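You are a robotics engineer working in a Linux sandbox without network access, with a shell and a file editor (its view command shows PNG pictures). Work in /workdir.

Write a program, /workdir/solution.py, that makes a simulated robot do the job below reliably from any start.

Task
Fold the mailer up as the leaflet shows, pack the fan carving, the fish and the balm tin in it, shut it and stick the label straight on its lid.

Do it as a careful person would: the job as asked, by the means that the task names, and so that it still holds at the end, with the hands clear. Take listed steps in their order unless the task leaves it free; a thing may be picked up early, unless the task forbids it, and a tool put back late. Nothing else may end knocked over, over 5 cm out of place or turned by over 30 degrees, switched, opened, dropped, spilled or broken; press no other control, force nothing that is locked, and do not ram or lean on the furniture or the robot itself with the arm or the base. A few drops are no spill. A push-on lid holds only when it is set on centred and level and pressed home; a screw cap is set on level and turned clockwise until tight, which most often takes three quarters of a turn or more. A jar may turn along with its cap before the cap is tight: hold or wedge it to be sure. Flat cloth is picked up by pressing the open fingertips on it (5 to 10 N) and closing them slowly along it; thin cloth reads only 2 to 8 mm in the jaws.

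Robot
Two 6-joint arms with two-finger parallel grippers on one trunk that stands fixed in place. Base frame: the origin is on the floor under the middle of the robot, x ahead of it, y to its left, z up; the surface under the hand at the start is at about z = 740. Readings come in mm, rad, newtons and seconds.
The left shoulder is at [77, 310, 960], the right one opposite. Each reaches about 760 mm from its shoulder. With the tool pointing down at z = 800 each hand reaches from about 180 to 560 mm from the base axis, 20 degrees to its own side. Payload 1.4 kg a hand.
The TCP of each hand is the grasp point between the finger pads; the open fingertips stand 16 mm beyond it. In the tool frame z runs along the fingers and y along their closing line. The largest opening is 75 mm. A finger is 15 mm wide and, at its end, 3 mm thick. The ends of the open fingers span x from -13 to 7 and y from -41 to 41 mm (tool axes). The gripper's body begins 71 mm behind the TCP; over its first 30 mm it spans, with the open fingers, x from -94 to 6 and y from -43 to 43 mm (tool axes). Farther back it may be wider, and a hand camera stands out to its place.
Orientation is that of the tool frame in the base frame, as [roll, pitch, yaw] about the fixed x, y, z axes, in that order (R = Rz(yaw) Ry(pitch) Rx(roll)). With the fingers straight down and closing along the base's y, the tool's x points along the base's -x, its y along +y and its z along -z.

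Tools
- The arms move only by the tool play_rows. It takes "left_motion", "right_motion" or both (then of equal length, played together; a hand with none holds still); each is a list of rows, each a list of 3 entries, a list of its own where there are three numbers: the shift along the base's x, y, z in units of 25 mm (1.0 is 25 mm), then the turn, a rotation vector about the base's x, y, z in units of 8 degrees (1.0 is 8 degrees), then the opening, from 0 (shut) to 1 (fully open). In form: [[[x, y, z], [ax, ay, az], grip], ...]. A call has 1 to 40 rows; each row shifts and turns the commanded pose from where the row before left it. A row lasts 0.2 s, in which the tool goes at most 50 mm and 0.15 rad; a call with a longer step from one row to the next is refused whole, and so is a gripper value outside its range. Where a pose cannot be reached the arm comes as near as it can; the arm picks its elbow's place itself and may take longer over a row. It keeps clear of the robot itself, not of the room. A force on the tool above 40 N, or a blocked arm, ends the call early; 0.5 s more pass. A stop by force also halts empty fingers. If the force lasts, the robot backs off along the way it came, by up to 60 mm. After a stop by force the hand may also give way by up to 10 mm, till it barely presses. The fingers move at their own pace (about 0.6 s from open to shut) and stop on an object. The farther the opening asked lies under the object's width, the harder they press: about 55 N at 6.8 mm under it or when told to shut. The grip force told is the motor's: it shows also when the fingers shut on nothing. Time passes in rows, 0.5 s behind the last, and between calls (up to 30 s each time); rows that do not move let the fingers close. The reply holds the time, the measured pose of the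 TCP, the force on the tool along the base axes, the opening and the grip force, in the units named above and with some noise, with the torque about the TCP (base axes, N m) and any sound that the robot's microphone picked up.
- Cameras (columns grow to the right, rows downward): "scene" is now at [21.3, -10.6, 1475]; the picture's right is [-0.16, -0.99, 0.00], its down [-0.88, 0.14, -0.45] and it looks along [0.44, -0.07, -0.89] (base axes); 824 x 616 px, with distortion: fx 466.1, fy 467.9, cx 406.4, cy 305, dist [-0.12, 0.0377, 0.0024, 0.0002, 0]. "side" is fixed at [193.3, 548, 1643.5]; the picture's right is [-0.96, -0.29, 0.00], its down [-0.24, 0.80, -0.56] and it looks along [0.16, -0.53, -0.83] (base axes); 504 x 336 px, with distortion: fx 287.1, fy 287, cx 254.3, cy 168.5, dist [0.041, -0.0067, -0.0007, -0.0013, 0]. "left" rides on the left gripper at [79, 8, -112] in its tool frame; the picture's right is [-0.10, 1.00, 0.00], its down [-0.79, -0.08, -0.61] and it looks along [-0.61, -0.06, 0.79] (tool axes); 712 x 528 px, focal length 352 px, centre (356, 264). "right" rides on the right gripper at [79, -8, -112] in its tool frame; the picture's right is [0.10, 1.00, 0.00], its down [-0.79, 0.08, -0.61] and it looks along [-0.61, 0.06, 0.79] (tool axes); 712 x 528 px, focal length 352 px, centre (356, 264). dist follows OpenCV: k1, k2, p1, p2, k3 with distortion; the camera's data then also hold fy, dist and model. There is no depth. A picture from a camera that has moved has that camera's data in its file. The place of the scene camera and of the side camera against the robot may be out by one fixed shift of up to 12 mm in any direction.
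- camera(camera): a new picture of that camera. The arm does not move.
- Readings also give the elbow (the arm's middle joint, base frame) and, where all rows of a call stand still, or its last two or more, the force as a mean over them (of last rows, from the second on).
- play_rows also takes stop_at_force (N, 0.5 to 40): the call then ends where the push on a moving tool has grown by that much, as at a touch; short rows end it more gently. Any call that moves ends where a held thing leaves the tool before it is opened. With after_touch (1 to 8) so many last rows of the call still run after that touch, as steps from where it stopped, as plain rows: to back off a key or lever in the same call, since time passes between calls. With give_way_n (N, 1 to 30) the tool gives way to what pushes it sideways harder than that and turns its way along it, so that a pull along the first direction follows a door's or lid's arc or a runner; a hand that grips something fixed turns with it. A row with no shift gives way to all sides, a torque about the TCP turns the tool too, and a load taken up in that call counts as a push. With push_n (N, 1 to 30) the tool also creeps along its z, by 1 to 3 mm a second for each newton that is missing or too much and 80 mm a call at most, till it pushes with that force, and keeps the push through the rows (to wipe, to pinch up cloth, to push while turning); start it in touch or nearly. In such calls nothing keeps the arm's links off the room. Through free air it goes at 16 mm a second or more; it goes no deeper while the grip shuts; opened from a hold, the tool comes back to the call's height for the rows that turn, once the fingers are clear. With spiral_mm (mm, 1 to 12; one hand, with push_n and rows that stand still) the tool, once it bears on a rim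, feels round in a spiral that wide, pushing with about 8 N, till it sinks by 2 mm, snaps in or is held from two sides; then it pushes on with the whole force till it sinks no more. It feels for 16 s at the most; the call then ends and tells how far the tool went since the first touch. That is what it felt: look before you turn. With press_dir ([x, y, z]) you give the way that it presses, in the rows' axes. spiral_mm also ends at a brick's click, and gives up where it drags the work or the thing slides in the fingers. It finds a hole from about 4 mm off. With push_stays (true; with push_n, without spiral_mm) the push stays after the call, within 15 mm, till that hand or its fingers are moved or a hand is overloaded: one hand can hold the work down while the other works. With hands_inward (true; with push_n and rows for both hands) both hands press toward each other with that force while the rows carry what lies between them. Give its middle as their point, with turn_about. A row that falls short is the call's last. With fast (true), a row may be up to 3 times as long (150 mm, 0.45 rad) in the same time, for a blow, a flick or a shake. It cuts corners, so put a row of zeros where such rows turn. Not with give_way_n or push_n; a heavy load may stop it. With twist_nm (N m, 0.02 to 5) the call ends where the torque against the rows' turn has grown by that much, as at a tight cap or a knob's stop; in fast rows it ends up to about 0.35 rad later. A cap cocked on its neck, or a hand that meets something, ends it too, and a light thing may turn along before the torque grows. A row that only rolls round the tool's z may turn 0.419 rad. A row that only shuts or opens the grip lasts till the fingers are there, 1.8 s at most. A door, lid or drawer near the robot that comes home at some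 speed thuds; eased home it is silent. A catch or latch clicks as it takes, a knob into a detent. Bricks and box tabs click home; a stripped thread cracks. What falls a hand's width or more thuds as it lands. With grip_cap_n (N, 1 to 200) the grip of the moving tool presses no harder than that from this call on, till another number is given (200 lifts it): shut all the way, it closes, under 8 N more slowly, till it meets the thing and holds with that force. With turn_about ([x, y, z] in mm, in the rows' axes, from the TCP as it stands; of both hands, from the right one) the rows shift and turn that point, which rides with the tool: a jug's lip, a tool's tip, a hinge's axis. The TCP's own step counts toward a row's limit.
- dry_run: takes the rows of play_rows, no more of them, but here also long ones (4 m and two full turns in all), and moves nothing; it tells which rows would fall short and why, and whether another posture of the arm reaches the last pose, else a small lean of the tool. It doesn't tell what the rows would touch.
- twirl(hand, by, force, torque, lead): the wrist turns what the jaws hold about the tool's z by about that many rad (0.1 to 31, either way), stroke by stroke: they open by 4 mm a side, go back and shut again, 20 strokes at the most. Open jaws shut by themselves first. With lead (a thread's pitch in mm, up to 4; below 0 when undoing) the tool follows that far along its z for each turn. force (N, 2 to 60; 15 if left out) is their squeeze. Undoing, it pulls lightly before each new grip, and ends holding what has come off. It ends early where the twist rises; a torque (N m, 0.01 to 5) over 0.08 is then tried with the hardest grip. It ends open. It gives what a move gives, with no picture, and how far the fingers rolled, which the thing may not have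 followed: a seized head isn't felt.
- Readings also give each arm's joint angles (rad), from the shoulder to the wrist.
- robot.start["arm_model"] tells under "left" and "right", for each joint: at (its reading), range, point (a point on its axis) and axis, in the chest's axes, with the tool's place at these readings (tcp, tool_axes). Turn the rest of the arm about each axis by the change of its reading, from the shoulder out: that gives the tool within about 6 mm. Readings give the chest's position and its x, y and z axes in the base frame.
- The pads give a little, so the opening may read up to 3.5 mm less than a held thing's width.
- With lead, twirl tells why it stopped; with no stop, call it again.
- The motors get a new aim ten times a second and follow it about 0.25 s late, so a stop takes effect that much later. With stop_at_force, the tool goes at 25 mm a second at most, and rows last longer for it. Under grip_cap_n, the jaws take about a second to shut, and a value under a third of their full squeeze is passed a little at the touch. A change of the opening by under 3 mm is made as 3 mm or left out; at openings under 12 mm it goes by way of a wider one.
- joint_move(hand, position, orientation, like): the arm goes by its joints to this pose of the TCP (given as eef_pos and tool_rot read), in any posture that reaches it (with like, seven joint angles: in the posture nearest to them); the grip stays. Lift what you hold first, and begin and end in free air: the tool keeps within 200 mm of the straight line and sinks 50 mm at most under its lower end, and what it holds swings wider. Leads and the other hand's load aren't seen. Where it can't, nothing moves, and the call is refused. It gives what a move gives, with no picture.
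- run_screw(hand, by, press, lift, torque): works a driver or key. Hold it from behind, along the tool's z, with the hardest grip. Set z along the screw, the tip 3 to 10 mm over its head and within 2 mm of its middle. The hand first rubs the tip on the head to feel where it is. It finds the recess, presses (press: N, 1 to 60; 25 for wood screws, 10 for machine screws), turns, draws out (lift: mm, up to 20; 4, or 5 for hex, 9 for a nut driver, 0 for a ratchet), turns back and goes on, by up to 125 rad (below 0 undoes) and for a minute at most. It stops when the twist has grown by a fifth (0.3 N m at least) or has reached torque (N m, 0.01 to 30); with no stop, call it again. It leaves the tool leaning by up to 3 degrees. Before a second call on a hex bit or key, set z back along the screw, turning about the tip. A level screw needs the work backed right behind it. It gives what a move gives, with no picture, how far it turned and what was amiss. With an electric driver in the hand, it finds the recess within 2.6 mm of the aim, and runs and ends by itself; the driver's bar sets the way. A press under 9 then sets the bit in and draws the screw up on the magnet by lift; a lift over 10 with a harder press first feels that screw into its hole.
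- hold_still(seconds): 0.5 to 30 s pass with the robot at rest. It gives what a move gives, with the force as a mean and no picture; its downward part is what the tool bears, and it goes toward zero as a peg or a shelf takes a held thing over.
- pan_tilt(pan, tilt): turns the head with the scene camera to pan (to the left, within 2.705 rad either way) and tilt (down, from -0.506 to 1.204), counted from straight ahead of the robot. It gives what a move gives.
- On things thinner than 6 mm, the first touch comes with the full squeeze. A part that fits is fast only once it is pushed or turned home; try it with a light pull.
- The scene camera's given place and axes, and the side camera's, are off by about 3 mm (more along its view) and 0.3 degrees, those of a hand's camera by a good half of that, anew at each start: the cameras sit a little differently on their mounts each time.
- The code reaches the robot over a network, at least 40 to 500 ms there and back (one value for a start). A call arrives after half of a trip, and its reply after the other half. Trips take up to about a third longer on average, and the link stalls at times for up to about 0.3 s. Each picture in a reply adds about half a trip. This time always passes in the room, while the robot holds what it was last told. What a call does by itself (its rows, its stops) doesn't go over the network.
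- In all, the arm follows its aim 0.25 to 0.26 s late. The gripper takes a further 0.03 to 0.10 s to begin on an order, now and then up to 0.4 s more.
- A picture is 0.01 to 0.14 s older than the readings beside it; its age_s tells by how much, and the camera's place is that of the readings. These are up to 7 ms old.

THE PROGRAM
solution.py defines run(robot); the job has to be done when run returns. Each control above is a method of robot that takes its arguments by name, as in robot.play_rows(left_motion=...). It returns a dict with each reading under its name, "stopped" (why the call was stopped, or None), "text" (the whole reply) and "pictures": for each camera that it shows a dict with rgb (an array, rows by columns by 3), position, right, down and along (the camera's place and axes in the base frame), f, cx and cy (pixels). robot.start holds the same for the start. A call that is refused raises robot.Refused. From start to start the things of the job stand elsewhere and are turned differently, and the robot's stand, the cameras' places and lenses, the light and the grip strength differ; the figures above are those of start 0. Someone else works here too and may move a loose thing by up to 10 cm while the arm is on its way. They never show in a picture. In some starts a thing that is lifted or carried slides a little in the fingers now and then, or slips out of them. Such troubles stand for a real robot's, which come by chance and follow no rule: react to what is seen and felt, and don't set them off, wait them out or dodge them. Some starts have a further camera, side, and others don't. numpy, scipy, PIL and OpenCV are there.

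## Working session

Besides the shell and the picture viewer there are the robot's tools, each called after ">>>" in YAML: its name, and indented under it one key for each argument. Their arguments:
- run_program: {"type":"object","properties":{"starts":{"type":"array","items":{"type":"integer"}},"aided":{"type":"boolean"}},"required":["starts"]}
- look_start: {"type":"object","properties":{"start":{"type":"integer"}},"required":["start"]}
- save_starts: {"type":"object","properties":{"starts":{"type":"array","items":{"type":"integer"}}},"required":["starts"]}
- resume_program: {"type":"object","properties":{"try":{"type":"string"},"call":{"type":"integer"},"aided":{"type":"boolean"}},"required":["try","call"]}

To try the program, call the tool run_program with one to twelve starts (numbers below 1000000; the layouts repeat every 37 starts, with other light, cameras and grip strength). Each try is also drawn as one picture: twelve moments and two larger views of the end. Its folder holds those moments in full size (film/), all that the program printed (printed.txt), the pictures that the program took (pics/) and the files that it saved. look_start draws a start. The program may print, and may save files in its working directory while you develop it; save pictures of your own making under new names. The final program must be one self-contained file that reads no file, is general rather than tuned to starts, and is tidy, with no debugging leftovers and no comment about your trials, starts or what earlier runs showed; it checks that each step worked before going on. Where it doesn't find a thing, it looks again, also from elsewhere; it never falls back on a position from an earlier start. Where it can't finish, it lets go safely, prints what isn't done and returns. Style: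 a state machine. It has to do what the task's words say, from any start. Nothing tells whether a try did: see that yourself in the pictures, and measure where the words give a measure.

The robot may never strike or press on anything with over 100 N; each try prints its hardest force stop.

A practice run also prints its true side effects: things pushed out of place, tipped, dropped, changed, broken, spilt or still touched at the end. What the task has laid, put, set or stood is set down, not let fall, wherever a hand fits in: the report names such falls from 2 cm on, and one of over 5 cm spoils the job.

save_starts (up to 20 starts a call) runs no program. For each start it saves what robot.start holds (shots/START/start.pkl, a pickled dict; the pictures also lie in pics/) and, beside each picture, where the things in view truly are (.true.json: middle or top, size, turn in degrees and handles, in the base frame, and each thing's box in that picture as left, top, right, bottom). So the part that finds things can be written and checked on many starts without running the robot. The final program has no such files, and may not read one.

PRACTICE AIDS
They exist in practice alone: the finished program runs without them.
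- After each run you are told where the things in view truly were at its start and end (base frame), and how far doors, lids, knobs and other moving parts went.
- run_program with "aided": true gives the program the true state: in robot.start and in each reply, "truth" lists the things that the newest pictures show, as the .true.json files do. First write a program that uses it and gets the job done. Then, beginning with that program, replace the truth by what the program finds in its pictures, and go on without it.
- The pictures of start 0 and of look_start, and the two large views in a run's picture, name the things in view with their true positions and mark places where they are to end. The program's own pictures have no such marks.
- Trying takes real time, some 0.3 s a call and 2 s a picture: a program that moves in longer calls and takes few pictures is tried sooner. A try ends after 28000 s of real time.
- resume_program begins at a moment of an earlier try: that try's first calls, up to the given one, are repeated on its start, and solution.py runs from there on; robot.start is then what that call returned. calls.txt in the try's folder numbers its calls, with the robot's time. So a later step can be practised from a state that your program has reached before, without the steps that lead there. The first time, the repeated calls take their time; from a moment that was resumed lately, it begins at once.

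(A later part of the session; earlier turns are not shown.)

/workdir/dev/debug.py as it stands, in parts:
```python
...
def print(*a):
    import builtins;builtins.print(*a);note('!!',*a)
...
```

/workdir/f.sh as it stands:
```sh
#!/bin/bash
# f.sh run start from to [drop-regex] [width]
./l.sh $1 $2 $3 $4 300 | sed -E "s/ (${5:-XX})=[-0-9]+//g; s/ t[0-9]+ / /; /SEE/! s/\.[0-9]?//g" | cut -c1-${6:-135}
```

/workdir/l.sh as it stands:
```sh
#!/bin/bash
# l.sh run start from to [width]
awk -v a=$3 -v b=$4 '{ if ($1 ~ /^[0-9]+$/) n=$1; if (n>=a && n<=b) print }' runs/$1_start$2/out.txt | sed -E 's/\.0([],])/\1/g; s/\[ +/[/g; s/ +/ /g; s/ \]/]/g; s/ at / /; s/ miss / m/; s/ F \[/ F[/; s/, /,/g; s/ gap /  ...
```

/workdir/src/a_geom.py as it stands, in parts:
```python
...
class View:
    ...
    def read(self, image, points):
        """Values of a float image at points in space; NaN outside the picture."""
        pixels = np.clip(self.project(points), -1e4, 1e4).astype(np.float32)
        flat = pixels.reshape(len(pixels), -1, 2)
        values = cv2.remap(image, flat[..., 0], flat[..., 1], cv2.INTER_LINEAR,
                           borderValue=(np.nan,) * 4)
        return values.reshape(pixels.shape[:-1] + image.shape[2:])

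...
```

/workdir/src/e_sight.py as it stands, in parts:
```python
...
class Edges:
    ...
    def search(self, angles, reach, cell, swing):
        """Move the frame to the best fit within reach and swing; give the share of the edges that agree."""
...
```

```bash
cd /workdir && ls runs/086_start11/*.png | grep -E 'c4[0-9][0-9]' ; cat m.py; cat src/e_sight.py
```

```text
runs/086_start11/c427_scene.png
runs/086_start11/c428_left.png
runs/086_start11/c449_scene.png
runs/086_start11/c450_left.png
runs/086_start11/c471_scene.png
runs/086_start11/c472_left.png
runs/086_start11/c493_scene.png
runs/086_start11/c494_left.png
runs/086_start11/c499_scene.png
#!/usr/bin/env python3
# montage: m.py [-w width] [-c cols] [-r x0,y0,x1,y1] files
import sys,cv2,numpy as np,argparse,os
p=argparse.ArgumentParser();p.add_argument('-w',type=int,default=520);p.add_argument('-c',type=int,default=3);p.add_argument('-r');p.add_argument('-o',default='/tmp/m.jpg');p.add_argument('f',nargs='+');a=p.parse_args()
ims=[]
for f in a.f:
    im=cv2.imread(f)
    if a.r and ('scene' in f or 'film' in f):
        x0,y0,x1,y1=map(int,a.r.split(','));im=im[y0:y1,x0:x1]
    h=a.w*3//4
    s=min(a.w/im.shape[1],h/im.shape[0])
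    im=cv2.resize(im,None,fx=s,fy=s,interpolation=cv2.INTER_AREA if s<1 else cv2.INTER_CUBIC)
    c=np.zeros((h,a.w,3),np.uint8);c[:im.shape[0],:im.shape[1]]=im[:h,:a.w]
    cv2.putText(c,os.path.basename(f)[:-4],(3,14),0,0.5,(0,0,0),3);cv2.putText(c,os.path.basename(f)[:-4],(3,14),0,0.5,(0,255,255),1)
    ims.append(c)
while len(ims)%a.c: ims.append(ims[0]*0)
cv2.imwrite(a.o,np.vstack([np.hstack(ims[i:i+a.c]) for i in range(0,len(ims),a.c)]),[1,90])


def make_edges(spacing=8):
    """Points on the mailer's edges and hinges, their steps along them and their panels; each panel's borders."""
    points, steps, owners, borders = [], [], [], []
    for index, (name, (_, _, _, outline)) in enumerate(PANELS.items()):
        corners = np.array(outline, float)
        ways = np.roll(corners, -1, 0) - corners
        for corner, way in zip(corners, ways):
            count = int(np.linalg.norm(way) / spacing + 0.5)
            for point in corner + way * (np.arange(count)[:, None] + 0.5) / count:
                if all(parent != name or point @ out < hinge - 0.5 for parent, out, hinge, _ in PANELS.values()):
                    points.append([*point, 0])
                    steps.append([*way / count, 0])
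                    owners.append(index)
        outward = unit(ways[:, ::-1] * [1, -1])
        outward *= np.sign(((corners - corners.mean(0)) * outward).sum(1))[:, None]
        borders.append(np.resize(np.c_[outward, (corners * outward).sum(1)], (8, 3)))
    return np.array(points), np.array(steps), np.array(owners), np.array(borders).transpose(0, 2, 1)


EDGE_POINTS, EDGE_STEPS, EDGE_PANELS, BORDERS = make_edges()
WAYS = 12


def visible_edges(frame, angles, eye):
    """The edge points, with their steps, that the mailer does not hide from an eye. A NaN angle drops a flap."""
    axes, origins = map(np.array, zip(*list(fold(frame, angles).values())[1:]))
    points = np.einsum('nij,nj->ni', axes[EDGE_PANELS], EDGE_POINTS) + origins[EDGE_PANELS]
    steps = np.einsum('nij,nj->ni', axes[EDGE_PANELS], EDGE_STEPS)
    local, rays = (points - origins[:, None]) @ axes, unit(eye - points) @ axes
    reach = -local[..., 2] / (rays[..., 2] + 1e-9)
    crossing = local[..., :2] + rays[..., :2] * reach[..., None]
    shown = ~((crossing @ BORDERS[:, :2] < BORDERS[:, 2:]).all(2) & (reach > 2)).any(0)
    shown &= np.isfinite(points[:, 0])
    return points[shown], steps[shown]


def warmth(rgb):
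    """How much redder than blue colours are; card and wood are warm, the arms are not."""
    logs = np.log(rgb.astype(np.float32) + 4)
    return logs[..., 0] - logs[..., 2]


class Edges:
    """For each pixel of a view and each direction: how much speaks for an edge or a crease of the card there."""

    def __init__(self, view, frame, shrink=1):
        self.view, self.frame, self.shrink = view, frame, shrink
        rgb = cv2.resize(view.rgb.astype(np.float32), None, None, 1 / shrink, 1 / shrink, cv2.INTER_AREA)
        shade = shade_of(rgb)
        card_warmth, card_shade = [np.nanpercentile(view.plan(image, frame.moved(60, 0, 0), 170, 8, 0), 65)
                                   for image in (warmth(view.rgb), view.shade)]
        warm = cv2.GaussianBlur(warmth(rgb), (0, 0), 1) > card_warmth - 0.3
        gripper = cv2.erode(np.float32(~warm & (shade < card_shade)), np.ones((2, 2)))
        warm = cv2.dilate(np.float32(warm), np.ones((5, 5))) * (1 - cv2.dilate(gripper, np.ones((8, 8)), anchor=(3, 3)))
        rows, columns = np.mgrid[-6:7, -6:7]
        energies = []
        for angle in np.arange(WAYS) * 180 / WAYS:
            along, across = columns * cos(angle) + rows * sin(angle), rows * cos(angle) - columns * sin(angle)
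            bell = np.exp(-across**2 / 2 - along**2 / 14)
            step, line = across * bell, (np.average(across**2, weights=bell) - across**2) * bell
            energies.append(sum(cv2.filter2D(shade, -1, 2 * kernel / np.abs(kernel).sum())**2
                                for kernel in (step, line)))
        floor = 0.025**2 + 0.6 * np.mean(energies, 0)
        self.maps = np.concatenate([
            (np.minimum(energy / (floor + 1.6 * cv2.GaussianBlur(energy, (0, 0), 2.5)), 1) - 0.25) * warm
            for energy in energies])
        self.size = np.array(shade.shape[::-1])

    def pixels(self, points):
        return (self.view.project(points) + 0.5) / self.shrink - 0.5

    def sample(self, angles):
        """The visible edge points, their directions in the picture and their weights."""
        points, steps = visible_edges(self.frame, angles, self.view.place)
        pixels = self.pixels(points)
        strides = self.pixels(points + steps) - pixels
        lengths, directions = np.linalg.norm(strides, axis=1), unit(strides)
        one, other = cKDTree(pixels).query_pairs(5, output_type='ndarray').T
        apart = pixels[one] - pixels[other]
        along = (apart * directions[one]).sum(1)
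        overlap = (np.exp((along**2 - (apart**2).sum(1)) / 4) * (1 - np.abs(along) / 5)
                   * (directions[one] * directions[other]).sum(1)**8)
        lengths = np.minimum(lengths / 5, 1)
        crowd = lengths + sum(np.bincount(a, overlap * lengths[b], len(points)) for a, b in ((one, other), (other, one)))
        ways = np.rint(np.arctan2(strides[:, 1], strides[:, 0]) / np.pi * WAYS) % WAYS
        return points, ways, lengths / np.maximum(crowd, 1)

    def support(self, pixels, ways):
        """The evidence at pixels, given as one row for each edge point."""
        inside = ((pixels > 1) & (pixels < self.size - 2)).all(2)
        rows = pixels[..., 1] + (ways * self.size[1])[:, None].astype(np.float32)
        return inside * cv2.remap(self.maps, pixels[..., 0], rows, cv2.INTER_LINEAR)

    def score(self, angles):
        points, ways, weights = self.sample(angles)
        return weights @ self.support(self.pixels(points)[:, None].astype(np.float32), ways)[:, 0]

    def search(self, angles, reach, cell, swing):
        """Move the frame to the best fit within reach and swing; give the share of the edges that agree."""
        frame, best = self.frame, -np.inf
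        points, ways, weights = self.sample(angles)
        shifts = np.arange(-reach, reach + cell / 2, cell)
        shifts = np.stack(np.meshgrid(shifts, shifts, [1]), -1).reshape(-1, 3).astype(np.float32)
        for yaw in np.linspace(-swing, swing, 2 * int(swing / cell * 2.5) + 1):
            turned = frame.moved(0, 0, yaw).world(frame.local(points))
            pixels = self.pixels(turned)
            slopes = [self.pixels(turned + axis) - pixels for axis in frame.axes.T[:2]]
            support = self.support(shifts @ np.stack([*slopes, pixels], 1).astype(np.float32), ways)
            scores = weights @ support
            top = scores.argmax()
            if scores[top] > best:
                best, seen = scores[top], weights @ (support[:, top] != 0)
                self.frame = frame.moved(*shifts[top, :2].tolist(), yaw)
        return best / (seen + 20)

    def refine(self, angles):
        """Fit the frame closely, letting the walls stand a little off their angles; give the share that agrees."""
        eased = dict(angles)
        for step in 1.5, 1, 0.5:
            for name in angles:
                if angles[name] > 10 and not name.endswith(('ear', 'top')):
                    eased.update(fit_hinges([self], eased, {name: eased[name] + step * np.arange(-4, 5)}))
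            share = self.search(eased, 4 * step, 0.5 * step, step)
        return share

    def find(self, angles):
        """How well the mailer is seen near the frame, or else farther off, and where."""
        edges, finds = copy(self), []
        for reach, cell, swing in (18, 1.5, 5), (120, 3, 33):
            edges.search(angles, reach, cell, swing)
            finds.append((edges.refine(angles), edges.frame))
            if finds[0][0] > 0.31:
                break
        return max(finds, key=lambda find: find[0])

    def locate(self, angles):
        share, frame = self.find(angles)
        if share < 0.2:
            raise Failed('the mailer is not in sight')
        self.frame = frame


def fit_hinges(sights, angles, choices, reluctance=0.5):
    """The angles of some hinges, out of the choices for each, that agree best with the sights."""
    def merit(trial):
        change = sum(abs(angle - angles[name]) for name, angle in trial.items())
        return sum(edges.score({**angles, **trial}) for edges in sights) - min(change / 10, reluctance)

    return max((dict(zip(choices, values)) for values in product(*choices.values())), key=merit)


# ---------------------------------------------------------------- the goods and the label

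BOARD, FEEDER = 9.0, 75.0
# Each thing's tint against that of the table, the height of its outline, and that outline.
LOOKS = {
    'fan carving': ((0.11, -0.13, -0.95), 15, [(-27, 0), (-10, 48), (4, 43), (16, 31), (24, 16), (27, 0),
                                               (24, -16), (16, -31), (4, -43), (-10, -48)]),
    'fish': ((0.39, 0.2, -0.3), 9, [(0, -46), (11, -36), (17, -15), (13, 5), (6, 21), (14, 40), (14, 46),
                                    (-14, 46), (-14, 40), (-6, 21), (-13, 5), (-17, -15), (-11, -36)]),
    'balm tin': ((-0.58, -0.05, -0.85), 16, [(22 * cos(angle), 22 * sin(angle)) for angle in range(0, 360, 15)]),
    'label': ((-0.15, -0.25, 0.3), 0, [(-45, -30), (-45, 30), (45, 30), (45, -30)])}


def tints(view, near):
    """Redness, yellowness and shade of each pixel, against those of the table round a frame."""
    logs = np.log(cv2.GaussianBlur(view.rgb.astype(np.float32), (0, 0), 0.7) + 4)
    image = np.dstack([logs[..., :2] - logs[..., 1:], logs[..., :2].mean(2)])
    table = view.plan(image, Frame(near.x, near.y), 200, 5, 0).reshape(-1, 3)
    table = table[table[:, :2].sum(1) > np.nanpercentile(table[:, :2].sum(1), 80) - 0.2]
    return image - np.median(table[table[:, 2] >= np.median(table[:, 2])], 0)


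def match_thing(view, name, near, ground, reach, swing):
    """How well a thing on a ground is seen within reach and swing of a frame, and its frame."""
    tint, height, outline = LOOKS[name]
    swing = 0 if name == 'balm tin' else swing
    likeness = 1 / (1 + (((tints(view, near) - tint) / (0.14, 0.13, 0.55))**2).sum(2)**2).astype(np.float32)
    for cell, step in (2, 5), (0.5, 0.5):
        rim, span = int(68 / cell), int(reach / cell)
        plan = np.nan_to_num(view.plan(likeness, near, (rim + span) * cell, cell, ground + height), nan=0.3)
        finds = []
        for yaw in np.arange(-swing, swing + 0.1, step):
            corners = (np.array(outline) @ turn([0, 0, yaw])[:2, :2].T / cell + rim)[:, ::-1]
            shape = cv2.fillPoly(np.zeros((2 * rim + 1,) * 2, np.float32), [np.int32(corners * 16)], 1, shift=4)
            kernel = np.subtract(*[cv2.GaussianBlur(shape, (0, 0), blur / cell) for blur in (1.5, 5)])
            _, score, _, (column, row) = cv2.minMaxLoc(cv2.matchTemplate(plan, kernel, cv2.TM_CCORR))
            finds.append((score / kernel.clip(0).sum(), (row - span) * cell, (column - span) * cell, yaw))
        score, *change = max(finds)
        near, reach, swing = near.moved(*change), 4, min(swing, 5)
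    return score, near


def see_thing(view, name, near, ground, reach, swing):
    """The frame of a thing, or None where it is not seen."""
    score, frame = match_thing(view, name, near, ground, reach, swing)
    return frame if score > (0.45 if name == 'label' else 0.22) else None


def see_label_closely(view, near):
    """The label's frame in a hand's picture, raised by as much as its size there shows the hand to hang too low."""
    rise = max(np.arange(-9, 17, 1.5), key=lambda rise: match_thing(view, 'label', near, FEEDER + rise, 40, 10)[0])
    label = see_thing(view, 'label', near, FEEDER + rise, 40, 10)
    return label and label.sloped(rise, 0)
```

```bash
cd /workdir && ./f.sh 086 11 360 408 'Ro|Rt|Ri|Li|Lbe|Lfe' 150 | tail -60
```

```text
361 grip_back_ear* r [59 98 116] m[0 0 -0] F[-5 -3 -0] p3 g39 | [339,-9,742] -90 0 B=41 Lt=2 Rbe=86
363 grip_back_ear r [68 97 47] m[-1 2 -0] F[-5 -2 0] p3 g39 | [339,-9,742] -90 0 B=41 Lt=2 Rbe=86
365 grip_back_ear r [68 95 47] m[-1 0 -0] F[-3 -0 0] p3 g1 | [339,-10,742] -90 0 B=41 Lt=2 Rbe=90
367 leave_back_ear l [67 94 45] m[-1 -0 0] F[-0 0 0] p48 g34 | [339,-10,742] -91 0 B=41 Lt=2 Rbe=90
369 leave_back_ear l [-0 170 148] m[-0 0 -1] F[2 -1 1] p10 g34 | [338,-10,742] -91 0 B=41 Lt=2 Rbe=90
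371 raise_back* r [62 99 48] m[-7 4 0] F[-6 -2 1] p2 g1 | [363,-3,742] -89 1 B=39 Lt=2 Rbe=91 Rfe=89
373 raise_back r [67 98 48] m[-2 3 0] F[3 0 3] p2 g1 | [370,-1,742] -90 0 B=40 Rbe=90 Rfe=89
== saved 373 -> raise_front t419
374 LOC 374 0 0 moved [-3 -3] err [1 0 0] [38] 
376 raise_front* l [-103 61 98] m[-1 1 -1] F[1 0 1] p0 g30 | [370,-1,741] -90 0 B=41 F=1 Rbe=90 Rfe=89
378 press_down l [-103 61 1] m[-1 1 0] F[-0 1 17] p-0 g30 | [370,-1,742] -90 0 B=41 Rbe=90
380 turn_back_wall r [-43 99 146] m[0 4 -1] F[3 4 -2] p50 g1 | [334,-1,798] -90 66 B=23 F=66 Lo=3 Lt=2 Rbe=91
382 turn_back_wall r [37 98 105] m[-2 3 -1] F[-4 -2 0] p20 g1 | [362,-1,772] -90 29 B=28 F=29 Lo=3 Lt=2 Rbe=91
384 tip_box l [-101 58 54] m[0 -1 -0] F[0 -0 -2] p0 g30 | [362,-1,772] -90 29 B=28 F=29 Lo=1 Lt=2 Rbe=91
386 turn_back_wall r [66 97 50] m[-2 2 0] F[-6 -2 1] p2 g1 | [370,0,743] -90 1 B=39 F=29 Lo=1 Rbe=90
387 LOC 375 1 0 moved [0 0] err [1 0 -0] [40] 
388 FIT front=27/29;
390 raise_front r [60 96 46] m[-5 1 -1] F[5 1 9] p6 g1 | [369,0,741] -90 0 B=44 F=29 Rbe=90
391 LOC 373 1 0 moved [-1 -0] err [1 0 0] [42] 
393 raise_front_wall l [-65 64 57] m[-3 4 -1] F[-7 3 1] p-1 g19 | [372,1,742] -92 0 B=45 F=84 Rbe=90 Rfe=89
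395 raise_front_wall l [-64 62 38] m[-3 2 -1] F[0 -3 -2] p0 g17 | [372,1,742] -92 0 B=44 F=84 Rbe=90 Rfe=89
397 raise_front_wall l [-59 61 38] m[0 1 -1] F[3 -2 -0] p1 g2 | [372,1,741] -92 0 B=44 F=89 Rbe=90 Rfe=89
== saved 397 -> pin_ears t455
398 LOC 375 2 -1 moved [2 1] err [-0 0 0] [40] 
400 pin_ears r [66 94 47] m[0 -0 -0] F[6 3 2] p7 g1 | [372,1,742] -91 0 B=45 F=89 Rbe=90 Rfe=89
402 turn_back_wall r [45 95 42] m[-0 0 0] F[0 1 6] p32 g1 | [372,1,742] -91 0 B=70 F=89 Rbe=90 Rfe=89
404 pin_front_ear r [33 95 33] m[1 0 1] F[-4 -1 15] p49 g1 | [375,2,742] -91 0 B=88 F=88 Rbe=92 Rfe=89
406 pin_front_ear r [33 93 34] m[2 -1 2] F[-3 -2 20] p53 g2 | [375,2,742] -90 0 B=88 F=89 Rbe=91 Rfe=88
408 pin_front_ear r [35 91 36] m[3 -3 3] F[-0 -1 18] p56 g1 | [373,3,742] -89 0 B=86 F=90 Rbe=91 Rfe=88
```

```bash
cd /workdir && ./m.py -w 620 -c 2 -r 150,80,650,455 runs/086_start11/c398_scene.png runs/086_start11/c427_scene.png runs/086_start11/c428_left.png runs/086_start11/c499_scene.png
```

```text
(no output)
```

View /tmp/m.jpg

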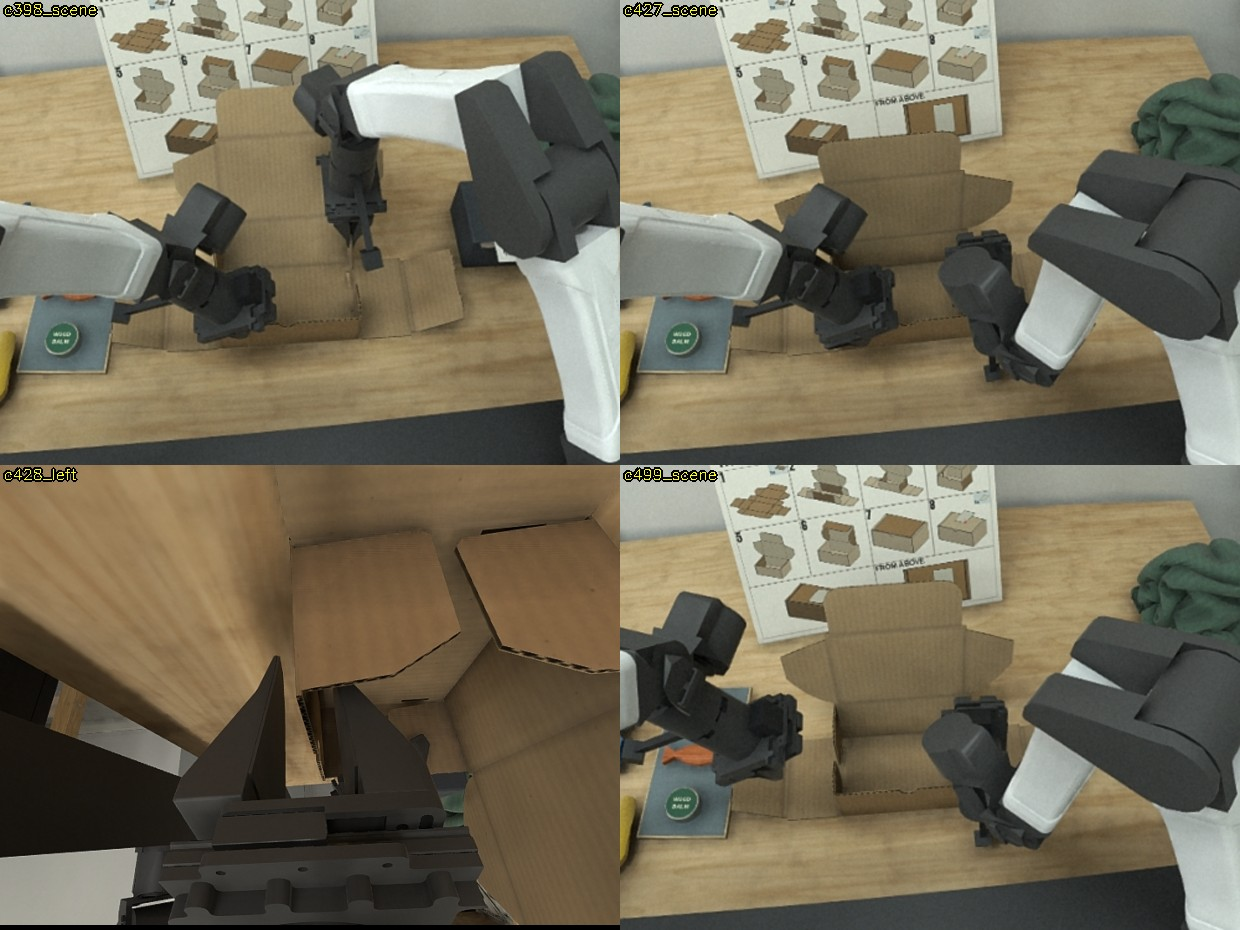

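```bash
cd /workdir && ./f.sh 086 67 408 520 'Ro|Rt|Ri' 150 | grep -v press_side | tail -80; ./f.sh 086 67 455 500 'Ro|Rt|Ri' 150 | grep press_side | sed -n '1,5p;19,22p'
```

```text
408 pin_front_ear r [34 93 40] m[3 -3 8] F[-2 -2 23] p62 g2 | [377,6,743] -90 1 B=83 F=91 Lbe=90 Lfe=92 Rbe=89 Rfe=95
410 pin_ears l [-60 60 39] m[-1 0 -0] F[1 -0 -1] p1 g24 | [376,6,743] -90 1 B=83 F=91 Lbe=90 Lfe=92 Rbe=89 Rfe=95
411 LOC 377 7 0 moved [-0 1] err [-0 -1 -0] [44] 
412 FIT front=88/91;
414 pin_ears l [-60 60 38] m[-0 0 -1] F[3 -1 0] p1 g40 | [376,6,743] -90 1 B=83 F=91 Lbe=90 Lfe=92 Rbe=89 Rfe=95
416 pin_ears l [-58 150 128] m[1 0 -1] F[2 -2 1] p1 g0 | [376,6,743] -90 1 B=83 F=91 Lfe=92 Rbe=89 Rfe=95
417 LOC 378 7 0 moved [0 0] err [0 -1 -0] [45] 
417 FIT front=90/91;
== saved 417 -> lock_left_side t420
419 lift_side* l [-15 277 114] m[-0 2 -1] F[-1 -0 0] p15 g69 | [376,6,743] -90 1 B=83 F=91 Li=30 Rbe=90 Rfe=95
 NEAR 421 left tray 8 step 8/14 finger
421 lift_side l [-15 206 39] m[0 2 -1] F[0 0 -2] p15 g69 | [376,6,743] -90 1 B=83 Lfe=92 Li=40 Lo=5 Lt=5 Rbe=90 Rfe=95
423 lift_side l [-14 202 41] m[0 -1 1] F[-4 -1 0] p15 g2 | [376,6,743] -90 1 B=83 Li=40 Lo=7 Lt=6 Rbe=90 Rfe=95
425 lift_side l [-17 107 123] m[-2 6 -0] F[-1 6 -1] p28 g2 | [372,9,747] -87 3 Lfe=92 Li=22 Lo=77 Lt=2 Rbe=92 Rfe=101
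427 lift_side l [-17 107 123] m[-2 6 -0] F[0 -0 -0] p28 g40 | [371,9,746] -87 2 Lfe=92 Li=33 Lo=63 Lt=3 Rbe=92 Rfe=101
429 lift_side l [-14 237 147] m[0 2 -2] F[-0 0 2] p31 g40 | [371,9,746] -87 2 B=83 F=91 Li=31 Rbe=92 Rfe=101
430 LOC 374 9 2 moved [-3 1] err [1 -2 -1] [42] BADLOC
430 FIT left outer=36/63?;
432 roll_side* l [-5 233 153] m[0 0 -2] F[-3 -4 -0] p25 g30 | [371,9,746] -87 2 B=83 F=91 Li=31 Rbe=92 Rfe=101
434 roll_side l [2 65 102] m[-2 1 -1] F[0 2 3] p44 g60 | [371,9,746] -87 2 Lbe=91 Lfe=92 Li=57 Lo=90 Lt=11 Rbe=92 Rfe=101
 NEAR 436 left card 7 step 22/24 finger left inner
436 roll_side l [8 68 34] m[3 0 2] F[-1 -0 5] p43 g33 | [371,8,743] -88 1 Lbe=90 Lfe=92 Li=135 Lo=90 Lt=15 Rbe=91 Rfe=98
 STOP 438 stopped in row 4 (left hand): the held thing left the tool; the commanded pose is now the measured one
442 lock_side l [19 90 24] m[-1 0 -0] F[-2 3 3] p42 g20 | [374,6,743] -89 1 Lbe=90 Lfe=91 Li=125 Lo=90 Lt=43 Rbe=90 Rfe=96
 NEAR 444 left card 8 step 0/4 finger left top
444 squeeze_side l [20 96 23] m[-0 1 -1] F[2 -2 -1] p42 g8 | [374,6,743] -89 1 Lbe=90 Lfe=90 Li=123 Lo=90 Lt=56 Rbe=90 Rfe=96
 NEAR 450 left card 8 step 0/5 finger left top
 NEAR 452 left card 8 step 0/5 finger left top
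 NEAR 454 left card 8 step 0/9 finger left top
 NEAR 456 left card 8 step 0/9 finger left top
 NEAR 458 left card 8 step 0/9 finger left top
 NEAR 460 left card 8 step 0/9 finger left top
 NEAR 462 left card 8 step 0/9 finger left top
 NEAR 464 left card 8 step 0/9 finger left top
490 lock_side l [20 89 27] m[-0 -5 0] F[-2 2 2] p42 g25 | [374,6,743] -89 1 Lbe=89 Lfe=90 Li=103 Lo=89 Lt=61 Rbe=90 Rfe=96
492 lock_side l [-51 189 124] m[-1 -0 -1] F[2 -1 1] p18 g25 | [372,7,744] -88 1 B=83 F=91 Li=72 Lt=41 Rbe=91 Rfe=99
493 LOC 374 7 2 moved [0 -2] err [1 -2 -1] [38] 
495 roll_side* l [-5 150 153] m[-0 0 -1] F[-4 -1 0] p21 g63 | [372,7,744] -88 1 B=83 Li=72 Lt=41 Rbe=91 Rfe=99
497 roll_side l [3 54 83] m[-1 3 -4] F[4 -1 -1] p41 g63 | [371,7,744] -88 1 Lbe=91 Lfe=90 Li=71 Lo=80 Lt=41 Rbe=91 Rfe=99
 STOP 499 stopped in row 15 (left hand): the force on the tool passed its limit 41 N (the readings are from after the stop); the commanded pose is now
499 roll_side l [35 51 65] m[30 0 -22] F[0 1 5] p51 g41 | [384,-2,742] -94 0 Lbe=107 Lfe=105 Li=116 Lo=91 Lt=-2 Rbe=89 Rfe=92
!! Setback in lock_left_side: stopped in row 15 (left hand): the force on the tool passed its limit 41 N (the readings are from after the stop); the c
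== saved 499 -> recover t528
501 let_go l [405 81 62] m[0 1 -0] F[-1 0 2] p51 g57 | [383,-2,742] -93 0 Lbe=99 Lfe=100 Li=97 Lo=84 Lt=18 Rbe=89 Rfe=92
503 let_go l [401 83 143] m[-4 3 -6] F[0 -0 -2] p50 g57 | [381,-1,743] -93 1 B=83 Li=74 Lt=19 Rbe=90 Rfe=94
505 let_go l [398 225 142] m[-7 5 -7] F[3 -0 0] p50 g57 | [381,-1,742] -93 1 B=83 F=91 Li=74 Lt=19 Rbe=90 Rfe=94
507 let_go r [414 92 44] m[0 -4 1] F[-1 -0 4] p64 g18 | [381,0,741] -92 0 B=34 F=68 Li=74 Lt=19 Rbe=90 Rfe=100
509 let_go r [412 92 148] m[-1 -4 -1] F[0 -0 -3] p64 g18 | [381,0,742] -92 0 B=34 Li=74 Lo=51 Lt=19 Rbe=90 Rfe=94
511 let_go r [411 235 146] m[-2 -1 -3] F[3 1 -0] p63 g18 | [381,0,742] -92 0 Lfe=100 Li=74 Lo=51 Lt=19 Rbe=90
515 fly l [298 449 179] m[-1 -0 -0] F[3 2 -0] p-0 g57 | [381,0,742] -92 0 Rbe=90 Rfe=94
515 recover* l [298 449 179] m[-1 -0 -0] F[3 2 -0] p-0 g57 | [381,0,742] -92 0 Rbe=90 Rfe=94
517 recover* r [299 447 178] m[-0 -2 -1] F[-2 3 -1] p-0 g18 | [381,0,742] -92 0 Li=74 Lo=51 Lt=19
518 FIT left outer=54/51; left inner=90/74 BADFIT;
== saved 518 -> raise_back t551
519 LOC 383 3 -1 moved [0 0] err [1 0 -0] [44] 
456 press_side l [15 99 12] m[-5 4 -5] F[-3 1 32] p41 g9 sq 4 | [375,6,742] -89 1 Lbe=90 Lfe=90 Li=108 Lo=90 Lt=72 Rbe=90 Rfe=96
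458 press_side l [15 99 12] m[-5 4 -5] F[-1 2 33] p41 g9 sq 6 | [375,6,742] -89 1 Lbe=90 Lfe=90 Li=108 Lo=90 Lt=72 Rbe=90 Rfe=96
460 press_side l [15 99 12] m[-5 4 -5] F[-3 2 33] p41 g9 sq 5 | [375,6,742] -89 1 Lbe=90 Lfe=90 Li=108 Lo=90 Lt=72 Rbe=90 Rfe=96
462 press_side l [15 98 12] m[-5 3 -5] F[-2 1 33] p41 g9 sq 5 | [375,6,742] -89 1 Lbe=90 Lfe=90 Li=108 Lo=90 Lt=72 Rbe=90 Rfe=96
464 press_side l [15 98 12] m[-5 3 -5] F[-1 2 32] p41 g9 sq 5 | [375,5,742] -90 1 Lbe=90 Lfe=90 Li=108 Lo=90 Lt=72 Rbe=90 Rfe=96
```

```bash
cd /workdir && ./f.sh 086 53 394 436 'Ro|Rt|Ri|Li' 150 | tail -80
```

```text
394 turn_back_wall r [36 97 106] m[-3 2 -1] F[-4 -2 0] p19 g1 | [351,-2,772] -89 29 B=28 F=29 Lfe=90 Lo=3 Lt=-1 Rbe=92
396 tip_box l [-99 54 55] m[2 -5 0] F[1 -1 -2] p0 g30 | [351,-2,772] -89 29 B=28 F=29 Lfe=90 Lo=1 Rbe=92
398 turn_back_wall r [67 95 50] m[-2 0 0] F[-6 -3 1] p2 g1 | [360,-2,742] -89 1 B=39 F=29 Lfe=90 Lo=1 Rbe=91
399 LOC 373 -0 1 moved [2 2] err [0 0 -0] [40] 
400 FIT front=28/29;
402 raise_front r [61 95 48] m[-5 0 0] F[6 1 9] p6 g1 | [359,-2,741] -89 0 B=44 F=29 Lfe=90 Rbe=90 Rfe=95
403 LOC 372 0 1 moved [-1 0] err [0 0 0] [42] 
405 raise_front_wall l [-67 60 57] m[-5 0 0] F[-6 3 2] p-1 g20 | [363,0,742] -91 0 B=44 F=78 Lfe=90 Rbe=90 Rfe=95
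407 raise_front_wall l [-65 59 38] m[-4 -0 -1] F[0 -1 -0] p0 g17 | [363,0,741] -91 0 B=44 F=80 Lfe=90 Rbe=90 Rfe=95
409 raise_front_wall l [-57 56 39] m[2 -3 -0] F[4 -2 1] p2 g2 | [361,0,742] -91 0 B=44 F=88 Lbe=90 Lfe=90 Rbe=91 Rfe=95
== saved 409 -> pin_ears t506
410 LOC 372 0 -0 moved [0 0] err [-0 -0 0] [39] 
412 pin_ears r [67 94 48] m[0 -0 0] F[6 1 2] p7 g1 | [361,0,742] -90 0 B=45 F=88 Lbe=90 Lfe=90 Rbe=90 Rfe=95
414 turn_back_wall r [46 95 43] m[-0 0 1] F[2 1 1] p32 g1 | [361,0,742] -90 0 B=70 F=88 Lbe=90 Lfe=90 Rbe=91 Rfe=95
416 pin_front_ear r [34 95 34] m[3 0 1] F[-6 -3 15] p49 g2 | [362,1,742] -89 0 B=88 F=88 Lbe=90 Lfe=90 Rbe=92 Rfe=95
418 pin_front_ear r [33 94 34] m[2 -1 1] F[-3 -4 18] p53 g2 | [362,2,742] -89 0 B=88 F=88 Lbe=90 Lfe=90 Rbe=92 Rfe=95
420 pin_front_ear r [35 92 36] m[4 -2 3] F[0 -0 16] p56 g2 | [361,3,742] -88 0 B=87 F=89 Lbe=90 Lfe=90 Rbe=92 Rfe=95
422 pin_front_ear r [36 92 37] m[4 -2 5] F[-1 -3 16] p59 g2 | [361,3,743] -88 1 B=86 F=90 Lbe=90 Lfe=90 Rbe=93 Rfe=96
424 pin_ears l [-58 58 40] m[0 -2 0] F[3 -2 -1] p2 g24 | [360,3,742] -88 0 B=86 F=90 Lbe=90 Lfe=90 Rbe=93 Rfe=96
425 LOC 382 3 1 moved [10 2] err [10 -1 -1] [24,27] BADLOC
426 FIT front=86/90;
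428 pin_ears l [-59 58 39] m[0 -1 -0] F[2 -2 0] p2 g40 | [360,3,742] -88 0 B=86 F=90 Lbe=90 Lfe=90 Rbe=93 Rfe=96
430 pin_ears l [-58 148 129] m[0 -1 -0] F[3 -1 -0] p1 g0 | [359,3,742] -88 0 B=86 F=90 Lfe=90 Rbe=93 Rfe=96
431 LOC 378 3 2 moved [-4 -0] err [6 -1 -0] [30,30] BADLOC
431 FIT front=63/90 BADFIT;
!! Setback in pin_ears: the front wall does not stand
== saved 431 -> recover t532
433 let_go l [309 146 129] m[-0 -1 -0] F[-4 2 -1] p1 g16 | [359,3,742] -87 0 B=86 F=90 Lfe=90 Rbe=93 Rfe=96
435 let_go l [312 145 200] m[1 -2 0] F[-0 0 -1] p2 g16 | [359,3,742] -87 0 B=86 F=90 Rbe=93 Rfe=96
```

```bash
cd /workdir && cat > pin.py <<'E'
#!/usr/bin/env python3
import glob,re,sys
for d in sorted(sum((glob.glob(f'runs/{a}') for a in sys.argv[1:]),[])):
    try: L=open(d+'/out.txt').read().split('\n')
    except: continue
    s='';st={};seq=''
    for l in L:
        for k,v in re.findall(r'(\w+)=(-?\d+)(?![/\d])',l.split('|')[1] if '|' in l else ''): st[k]=v
        g=lambda p:(re.search(p,l) or [0,'?'])[1]
        m=re.match(r'(\d+) (\w+)\*? ([lr]) ',l)
        if m and '|' in l:
            box=l.split('|')[1].split(']');pos=[float(x) for x in box[0].strip(' [').split(',')] if len(box)>1 and box[0].strip(' [') else [0,0,0]
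            yt=box[1].split()[:2] if len(box)>1 else '??'
            if m[2]=='pin_front_ear':
                ms=[float(x) for x in g(r'miss \[(.*?)\]').split()];F=[float(x) for x in g(r'F \[(.*?)\]').split()]
                seq+=' %.0f/%.0f/%s'%(ms[2],F[2],st['B']);last='y%4.0f tilt%s F%s Rfe%s mu%.0f'%(pos[1],yt[1],st['F'],st.get('Rfe'),ms[0])
            elif m[2]=='pin_ears' and seq: s+='\n'+d[5:].replace('_start','/')+' '+last+seq;seq=''
            elif m[2]=='roll_side' and m[3]=='l' and '*' in l.split()[1]: s+=' | roll B%s tilt%s'%(st['B'],yt[1])
            elif m[2]=='press_side' and m[3]=='l': top=st['Lt']
        if '-> lock_right_side' in l: s+=' OK'+st['Lt'];break
        if 'Setback' in l: s+=' SETBACK'
    print(s.strip('\n')[:700])
E
chmod +x pin.py; grep -m2 pin_front_ear runs/086_start11/out.txt; ./pin.py '084_*' '085_*' '086_*'
```

```text
404 pin_front_ear r t463 at [33.4 95.3 33.9] miss [1.9 0.3 1.1] F [-4.6 -1.5 15.7] p49 gap 1.9 | [375.0, 2.0, 742.0] -91.0 0 B=88 F=88 Lbe=89 Lfe=88 Rbe=92 Rfe=89 Rt=1
406 pin_front_ear r t465 at [33.6 93.1 34.5] miss [ 2.1 -1.9  2. ] F [-3.5 -2.9 20. ] p53 gap 2.2 | [375.0, 2.0, 742.0] -90.0 0 B=88 F=89 Lbe=89 Lfe=88 Rbe=91 Rfe=88 Rt=1
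084/1 y -50 tilt1 F88 Rfe91 mu-1 -1/13/88 -2/14/92 -2/17/92 -1/12/92 0/26/91 | roll B90 tilt1 OK84
084/17 y -50 tilt1 F90 Rfe91 mu-1 -0/12/87 -1/8/90 -2/14/92 -2/12/92 -1/9/92 1/23/91 | roll B91 tilt2 OK87
084/18 y -50 tilt2 F89 Rfe92 mu3 1/17/88 -0/13/92 -0/16/92 -0/13/92 1/21/92 4/24/90 | roll B89 tilt2 OK86
084/19 y  54 tilt1 F89 Rfe93 mu1 1/14/88 -0/14/92 0/17/92 1/16/92 1/20/92 4/26/90 | roll B90 tilt2 OK86
084/22 y  48 tilt1 F89 Rfe92 mu0 -0/16/88 -2/14/92 -2/17/92 -1/15/92 -0/21/92 1/27/90 | roll B90 tilt2 OK89
084/27 y  51 tilt2 F89 Rfe91 mu-1 -1/8/88 -2/8/91 -2/12/92 -2/11/92 -2/18/92 1/26/90 | roll B90 tilt2 OK79
084/29 y-145 tilt1 F89 Rfe90 mu2 4/14/85 4/10/89 3/13/92 3/15/92 3/11/92 7/20/91 | roll B90 tilt2 OK82
084/36 y -47 tilt1 F89 Rfe93 mu3 4/9/89 3/13/92 3/16/92 4/14/92 5/15/92 6/22/91 | roll B91 tilt1 OK88
084/40 y-145 tilt1 F89 Rfe91 mu-3 1/10/85 -0/7/88 -1/10/91 -1/10/92 2/21/91 | roll B90 tilt1 SETBACK SETBACK SETBACK SETBACK
 SETBACK
084/5 y   4 tilt2 F89 Rfe90 mu1 1/11/87 0/13/91 -1/15/92 -0/14/92 1/23/92 4/28/90 | roll B90 tilt3 OK85
084/58 y   1 tilt1 F88 Rfe91 mu-0 1/13/88 -0/12/92 -1/16/92 -0/14/92 0/14/92 2/24/91 | roll B91 tilt2 OK88
084/63 y -97 tilt1 F88 Rfe91 mu0 3/12/87 2/14/90 1/15/92 2/11/92 4/24/91 | roll B91 tilt1 OK89
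085/0 y-105 tilt1 F90 Rfe90 mu2 1/10/88 0/10/91 0/16/92 0/15/92 1/23/92 5/27/89 | roll B88 tilt2 OK81
085/10 y   6 tilt1 F90 Rfe93 mu1 -1/12/88 -0/15/88 2/15/87
085/10 y   7 tilt1 F92 Rfe95 mu2 3/12/81 2/12/84 2/18/86 2/19/85 4/16/84 6/22/82 | roll B82 tilt2 OK35
 SETBACK SETBACK
085/11 y   3 tilt1 F89 Rfe91 mu-0 -0/14/88 -2/13/92 -2/16/92 -2/18/92 1/24/90 | roll B90 tilt2 OK82
085/13 y -46 tilt1 F89 Rfe92 mu1 2/10/88 1/12/91 1/13/92 1/12/92 2/11/92 5/19/90 | roll B90 tilt2 OK81
085/14 y   1 tilt2 F90 Rfe91 mu-0 -2/11/88 -4/12/91 -4/12/92 -4/11/92 -3/19/92 -0/22/90 | roll B90 tilt2 OK86
085/2 y  -2 tilt1 F90 Rfe88 mu3 1/11/88 0/17/90 1/13/89 3/17/88 | roll B88 tilt0 OK83
085/22 y  50 tilt2 F89 Rfe92 mu2 2/18/88 0/13/92 0/18/92 1/15/92 1/14/92 2/22/91 5/26/90 | roll B89 tilt3 OK80
085/4 y   0 tilt1 F89 Rfe91 mu-2 1/12/87 -1/12/91 -2/14/92 -1/14/92 -1/18/92 2/20/90 | roll B90 tilt2 OK85
085/5 y   3 tilt1 F88 Rfe90 mu-0 1/14/88 -0/13/92 0/15/92 1/12/92 2/23/92 | roll B92 tilt2 OK82
085/6 y   2 tilt1 F89 Rfe93 mu2 2/13/88 1/16/92 1/16/92 2/13/92 2/19/92 5/26/90 | roll B89 tilt2 OK83
085/7 y   0 tilt1 F89 Rfe91 mu1 2/13/88 0/13/91 0/17/92 0/15/92 1/20/92 4/26/90 | roll B90 tilt2 OK81
085/9 y   2 tilt1 F88 Rfe91 mu2 1/14/88 -0/16/91 -0/16/92 0/14/92 2/24/92 5/23/88 | roll B88 tilt2 OK83
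086/10 y   5 tilt1 F89 Rfe92 mu0 2/14/88 0/14/92 0/13/92 1/15/92 1/13/92 3/22/91 | roll B90 tilt2 OK88
086/11 y   3 tilt0 F90 Rfe88 mu4 1/16/88 2/20/88 4/19/86
086/11 y   3 tilt2 F91 Rfe88 mu5 5/19/81 4/18/84 4/16/87 4/14/88 3/22/90 6/26/88 10/27/85
086/11 y   3 tilt1 F91 Rfe89 mu6 8/23/72 8/20/76 8/20/79 7/18/80 7/18/82 8/23/81 10/27/79
086/11 y   1 tilt0 F89 Rfe89 mu6 10/21/66 10/21/70 10/20/72 10/19/74 10/19/76 10/14/78 10/19/79
086/11 y   1 tilt0 F90 Rfe88 mu6 10/22/66 10/21/69 10/20/72 10/20/74 10/18/76 10/19/78 11/23/78 | roll B77 tilt2 SETBACK SETBACK SETBACK SETBACK
 SETBACK
086/14 y  -1 tilt2 F91 Rfe90 mu0 -1/14/88 -2/12/90 -3/12/92 -3/11/92 -3/14/92 -1/22/91 2/22/88 | roll B88 tilt3 OK87
086/45 y   2 tilt1 F89 Rfe91 mu3 1/16/88 -0/15/91 -0/16/92 0/13/92 1/23/92 4/29/90 | roll B89 tilt2 OK86
086/49 y -40 tilt1 F89 Rfe94 mu4 5/7/88 4/8/91 4/15/91 5/9/92 5/9/92 6/12/92 8/22/91 | roll B91 tilt1 OK82
086/52 y -47 tilt1 F89 Rfe91 mu0 1/12/88 -0/12/91 -0/15/92 0/13/92 1/20/92 4/23/90 | roll B89 tilt2 OK89
086/53 y   3 tilt1 F90 Rfe96 mu5 2/15/88 2/19/88 4/16/87 6/16/86 SETBACK
086/53 y   6 tilt2 F89 Rfe96 mu6 2/16/88 2/15/88 4/12/86 6/13/85 7/13/84
086/53 y   5 tilt2 F89 Rfe95 mu7 7/17/76 7/17/80 7/15/83 7/15/83 7/14/82 9/16/82 11/16/80
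086/53 y   3 tilt1 F88 Rfe93 mu6 10/22/68 10/21/72 10/19/75 10/18/77 10/17/79 10/16/80 10/17/79
086/53 y   2 tilt1 F88 Rfe90 mu6 10/22/66 10/19/70 10/18/73 10/18/74 11/16/76 11/17/78 10/18/79
086/53 y   2 tilt1 F88 Rfe89 mu6 11/24/65 11/21/69 11/20/72 11/19/74 10/18/76 10/19/78 11/23/78 | roll B78 tilt2 | roll B80 tilt1 SETBACK
086/53 y  20 tilt6 F84 Rfe77 mu3 2/17/80 3/16/78 4/16/76 5/15/75 6/14/74 6/14/72 SETBACK
086/53 y  13 tilt3 F88 Rfe72 mu3 1/17/88 1/19
086/57 y-149 tilt1 F88 Rfe92 mu1 2/13/87 0/14/90 -0/10/92 0/12/92 3/24/91 | roll B91 tilt2 OK89
086/60 y  -1 tilt1 F89 Rfe91 mu2 1/14/88 -0/12/91 -1/15/92 0/12/92 1/19/92 4/24/89 | roll B89 tilt2 OK89
086/61 y   1 tilt1 F90 Rfe90 mu-1 0/12/87 -1/13/91 -1/14/92 -0/13/92 -0/21/92 4/23/90 | roll B89 tilt2 OK87
086/67 y   6 tilt0 F90 Rfe94 mu3 1/16/89 2/18/88 4/17/87
086/67 y   6 tilt1 F91 Rfe95 mu3 6/13/81 4/14/85 4/18/86 5/17/85 6/16/84 8/23/83 | roll B83 tilt2 | roll B83 tilt1 SETBACK
086/67 y  16 tilt3 F88 Rfe93 mu4 -0/19/76 1/15/75 2/15/73 4/14/72 | roll B72 tilt1 | roll B72 tilt0 | roll B71 tilt0 SETBACK
086/67 y   8 tilt1 F88 Rfe94 mu4 -1/16/86 0/14/84 3/17/83
086/67 y   9 tilt2 F90 Rfe94 mu5 3/15/78 2/16/81 2/21/82 4/16/81 5/19/80 7/20/79 | roll B79 tilt2 | roll B78 tilt1 | roll B78 tilt1 SETBACK
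086/67 y   9 tilt1 F89 Rfe94 mu4 -2/17/84 0/19/82 3/16/81
086/67 y   9 tilt1 F91 Rfe95 mu5 4/13/76 2/16/79 2/19/80 4/18/79 5/19/78 7/23/77 | roll B76 tilt1 | roll B76 tilt1 | roll B76 tilt0 SETBACK
086/70 y -89 tilt1 F89 Rfe95 mu7 4/14/90 4/13/90 6/14/89 7/13/88 SETBACK
086/70 y -90 tilt2 F90 Rfe95 mu6 3/16/89 3/17/90 5/13/88 7/12/88 8/13/87 | roll B87 tilt2 OK79
```

```bash
cd /workdir && cat dev/data.py | head -60; cat dev/v8.py | head -50; cat th.py; cat src/d_box.py
```

```text
import glob,pickle,os,sys,time
exec(''.join(open(f).read() for f in sorted(glob.glob('/workdir/src/*.py'))))
np.set_printoptions(precision=1,suppress=True,linewidth=200)
def note(*a):pass
def records(d):
    log=pickle.load(open(d+'/log.pkl','rb'));cams={n:r['cam'] for n,k,r in log if k=='camera'}
    for n,k,r in log:
        if k=='loc':
            r=dict(r,n=n,dir=d,cams={});m=n
            while m in cams and (m==n or cams[m]['name']!='scene'): r['cams'][cams[m]['name']]=(m,cams[m]);m+=1
            r['first']=min(cams.items(),key=lambda c:c[0]);yield r
def picture(d,m,c): return dict(c,rgb=cv2.imread(f"{d}/c{m:03d}_{c['name']}.png")[:,:,::-1].copy())
def view_of(r,name='scene'):
    v=View(picture(r['dir'],*(r['first'] if name=='first' else r['cams'][name])))
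    if name in('scene','first'): v.place,v.axes=r['scene_pose']
    else:
        h=r['hands'][name=='right'];ch=Chain(1 if name=='left' else -1);ch.__dict__.update(h['chain']);tcp,ax=ch.true_tcp(h['joints'])
        v.place,v.axes=tcp+ax@h['axes'].T@(v.place-h['tcp']),ax@h['axes'].T@v.axes
    return v
def sheet(ims,cols,f='/tmp/m.jpg'):
    h=max(i.shape[0] for i in ims);w=max(i.shape[1] for i in ims);rows=-(-len(ims)//cols);S=np.zeros((rows*h,cols*w,3),np.uint8)
    for k,i in enumerate(ims): S[k//cols*h:k//cols*h+i.shape[0],k%cols*w:k%cols*w+i.shape[1]]=i
    cv2.imwrite(f,S[:,:,::-1],[1,88])
def crop(v,box,half=150,size=360,text='',pts=()):
    c=v.project(box.world([40,0,40]));s=size/2/half;M=np.array([[s,0,size/2-s*c[0]],[0,s,size/2-s*c[1]]])
    im=cv2.warpAffine(v.rgb,M,(size,size),flags=cv2.INTER_CUBIC)
    for P,col in pts:
        for p in v.project(P)@M[:,:2].T+M[:,2]: cv2.circle(im,tuple(int(x) for x in np.rint(p*4)),3,col,-1,cv2.LINE_AA,2)
    cv2.putText(im,text,(2,12),0,0.4,(255,255,0),1);return im
exec(open('/workdir/dev/data.py').read())
for d in sorted(glob.glob('runs/08[2345]_*')):
    R=list(records(d));out=d[5:].replace('_start','/')
    for tag,side in(('lock_right_side','left'),('pack','right')):
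        r=[r for r in R if r['tag']==tag][:1]
        if not r: continue
        r=r[0];F=dict(r['folds']);o,t,i=(side+' '+p for p in('outer','top','inner'))
        if d.endswith('085_start10'): F.update(front=r['all']['front'],back=r['all']['back'])
        E=Edges(view_of(r),Frame(*r['old']));t0=time.time()
        s,E.frame=E.find(F)
        S={**F,o:50,t:30,i:80};S.update(fit_hinges([E],S,{o:np.arange(41,66,3),i:np.arange(60,101,4)}))
        out+=' %s %.2f %.1f'%(side[0],s,E.score(S)-E.score(F))
    print(out,end=' || ')
#!/usr/bin/env python3
import pickle,sys
run,st,a,b=sys.argv[1:5];names=sys.argv[5:]
L=pickle.load(open(f'runs/{run}_start{st}/log.pkl','rb'));last={}
for n,k,r in L:
    if int(a)<=n<=int(b) and k!='loc':
        for t in r.get('truth') or []:
            if any(t['name'].startswith(x) for x in names):
                v=(tuple(int(x) for x in t['centre']),int(t.get('yaw',0)),t.get('tilt'))
                if last.get(t['name'])!=v: print(n,t['name'][:4],*v,end=' ; ');last[t['name']]=v
print()


# ---------------------------------------------------------------- the mailer with its folds

def make_panels():
    """Each panel's parent, the way from its hinge to its free edge, the hinge's distance, its outline."""
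    def both(half):
        return half + [(u, -v) for u, v in half[::-1]]

    panels = {
        'floor': (None, (1, 0), 0, both([(-61.5, 98.2), (61.5, 98.2)])),
        'front': ('floor', (-1, 0), 61.5, both([(-61.5, 95), (-134.5, 95)])),
        'back': ('floor', (1, 0), 61.5, both([(61.5, 95), (134.6, 95)])),
        'lid': ('back', (1, 0), 134.6, both([(134.6, 87.3), (254.4, 87.3)])),
        'tuck': ('lid', (1, 0), 254.4, both([(254.4, 83), (302, 83), (316, 77), (322, 63)]))}
    ear = [(64.5, 95), (64.5, 152.5), (116, 152.5), (129.5, 129.5), (132, 95)]
    wing = [(137, 87.3), (140.3, 103), (149, 118), (165, 135), (187.5, 150.8), (225, 150.8), (247.3, 87.3)]
    for hand, side in ('left ', 1), ('right ', -1):
        for name, parent, outline in (
                ('front ear', 'front', [(-u, v) for u, v in ear]), ('back ear', 'back', ear), ('wing', 'lid', wing),
                ('outer', 'floor', [(-63, 98.2), (-63, 171.3), (63, 171.3), (63, 98.2)]),
                ('top', hand + 'outer', [(-59, 171.3), (-59, 178.2), (59, 178.2), (59, 171.3)]),
                ('inner', hand + 'top', [(-59, 178.2), (-56.5, 250), (56.5, 250), (59, 178.2)])):
            panels[hand + name] = parent, (0, side), outline[0][1], [(u, v * side) for u, v in outline]
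    return panels


PANELS = make_panels()


def fold(frame, angles):
    """Each panel's axes and origin when the mailer lies at a frame, folded by these angles."""
    poses = {None: (frame.axes, frame.origin + [0, 0, CARD / 2])}
    for name, (parent, (du, dv), distance, _) in PANELS.items():
        axes, origin = poses[parent]
        hinge, bent = np.array([du, dv, 0]) * distance, axes @ turn(np.array([dv, -du, 0]) * angles.get(name, 0))
        poses[name] = bent, origin + (axes - bent) @ hinge
    return poses
```

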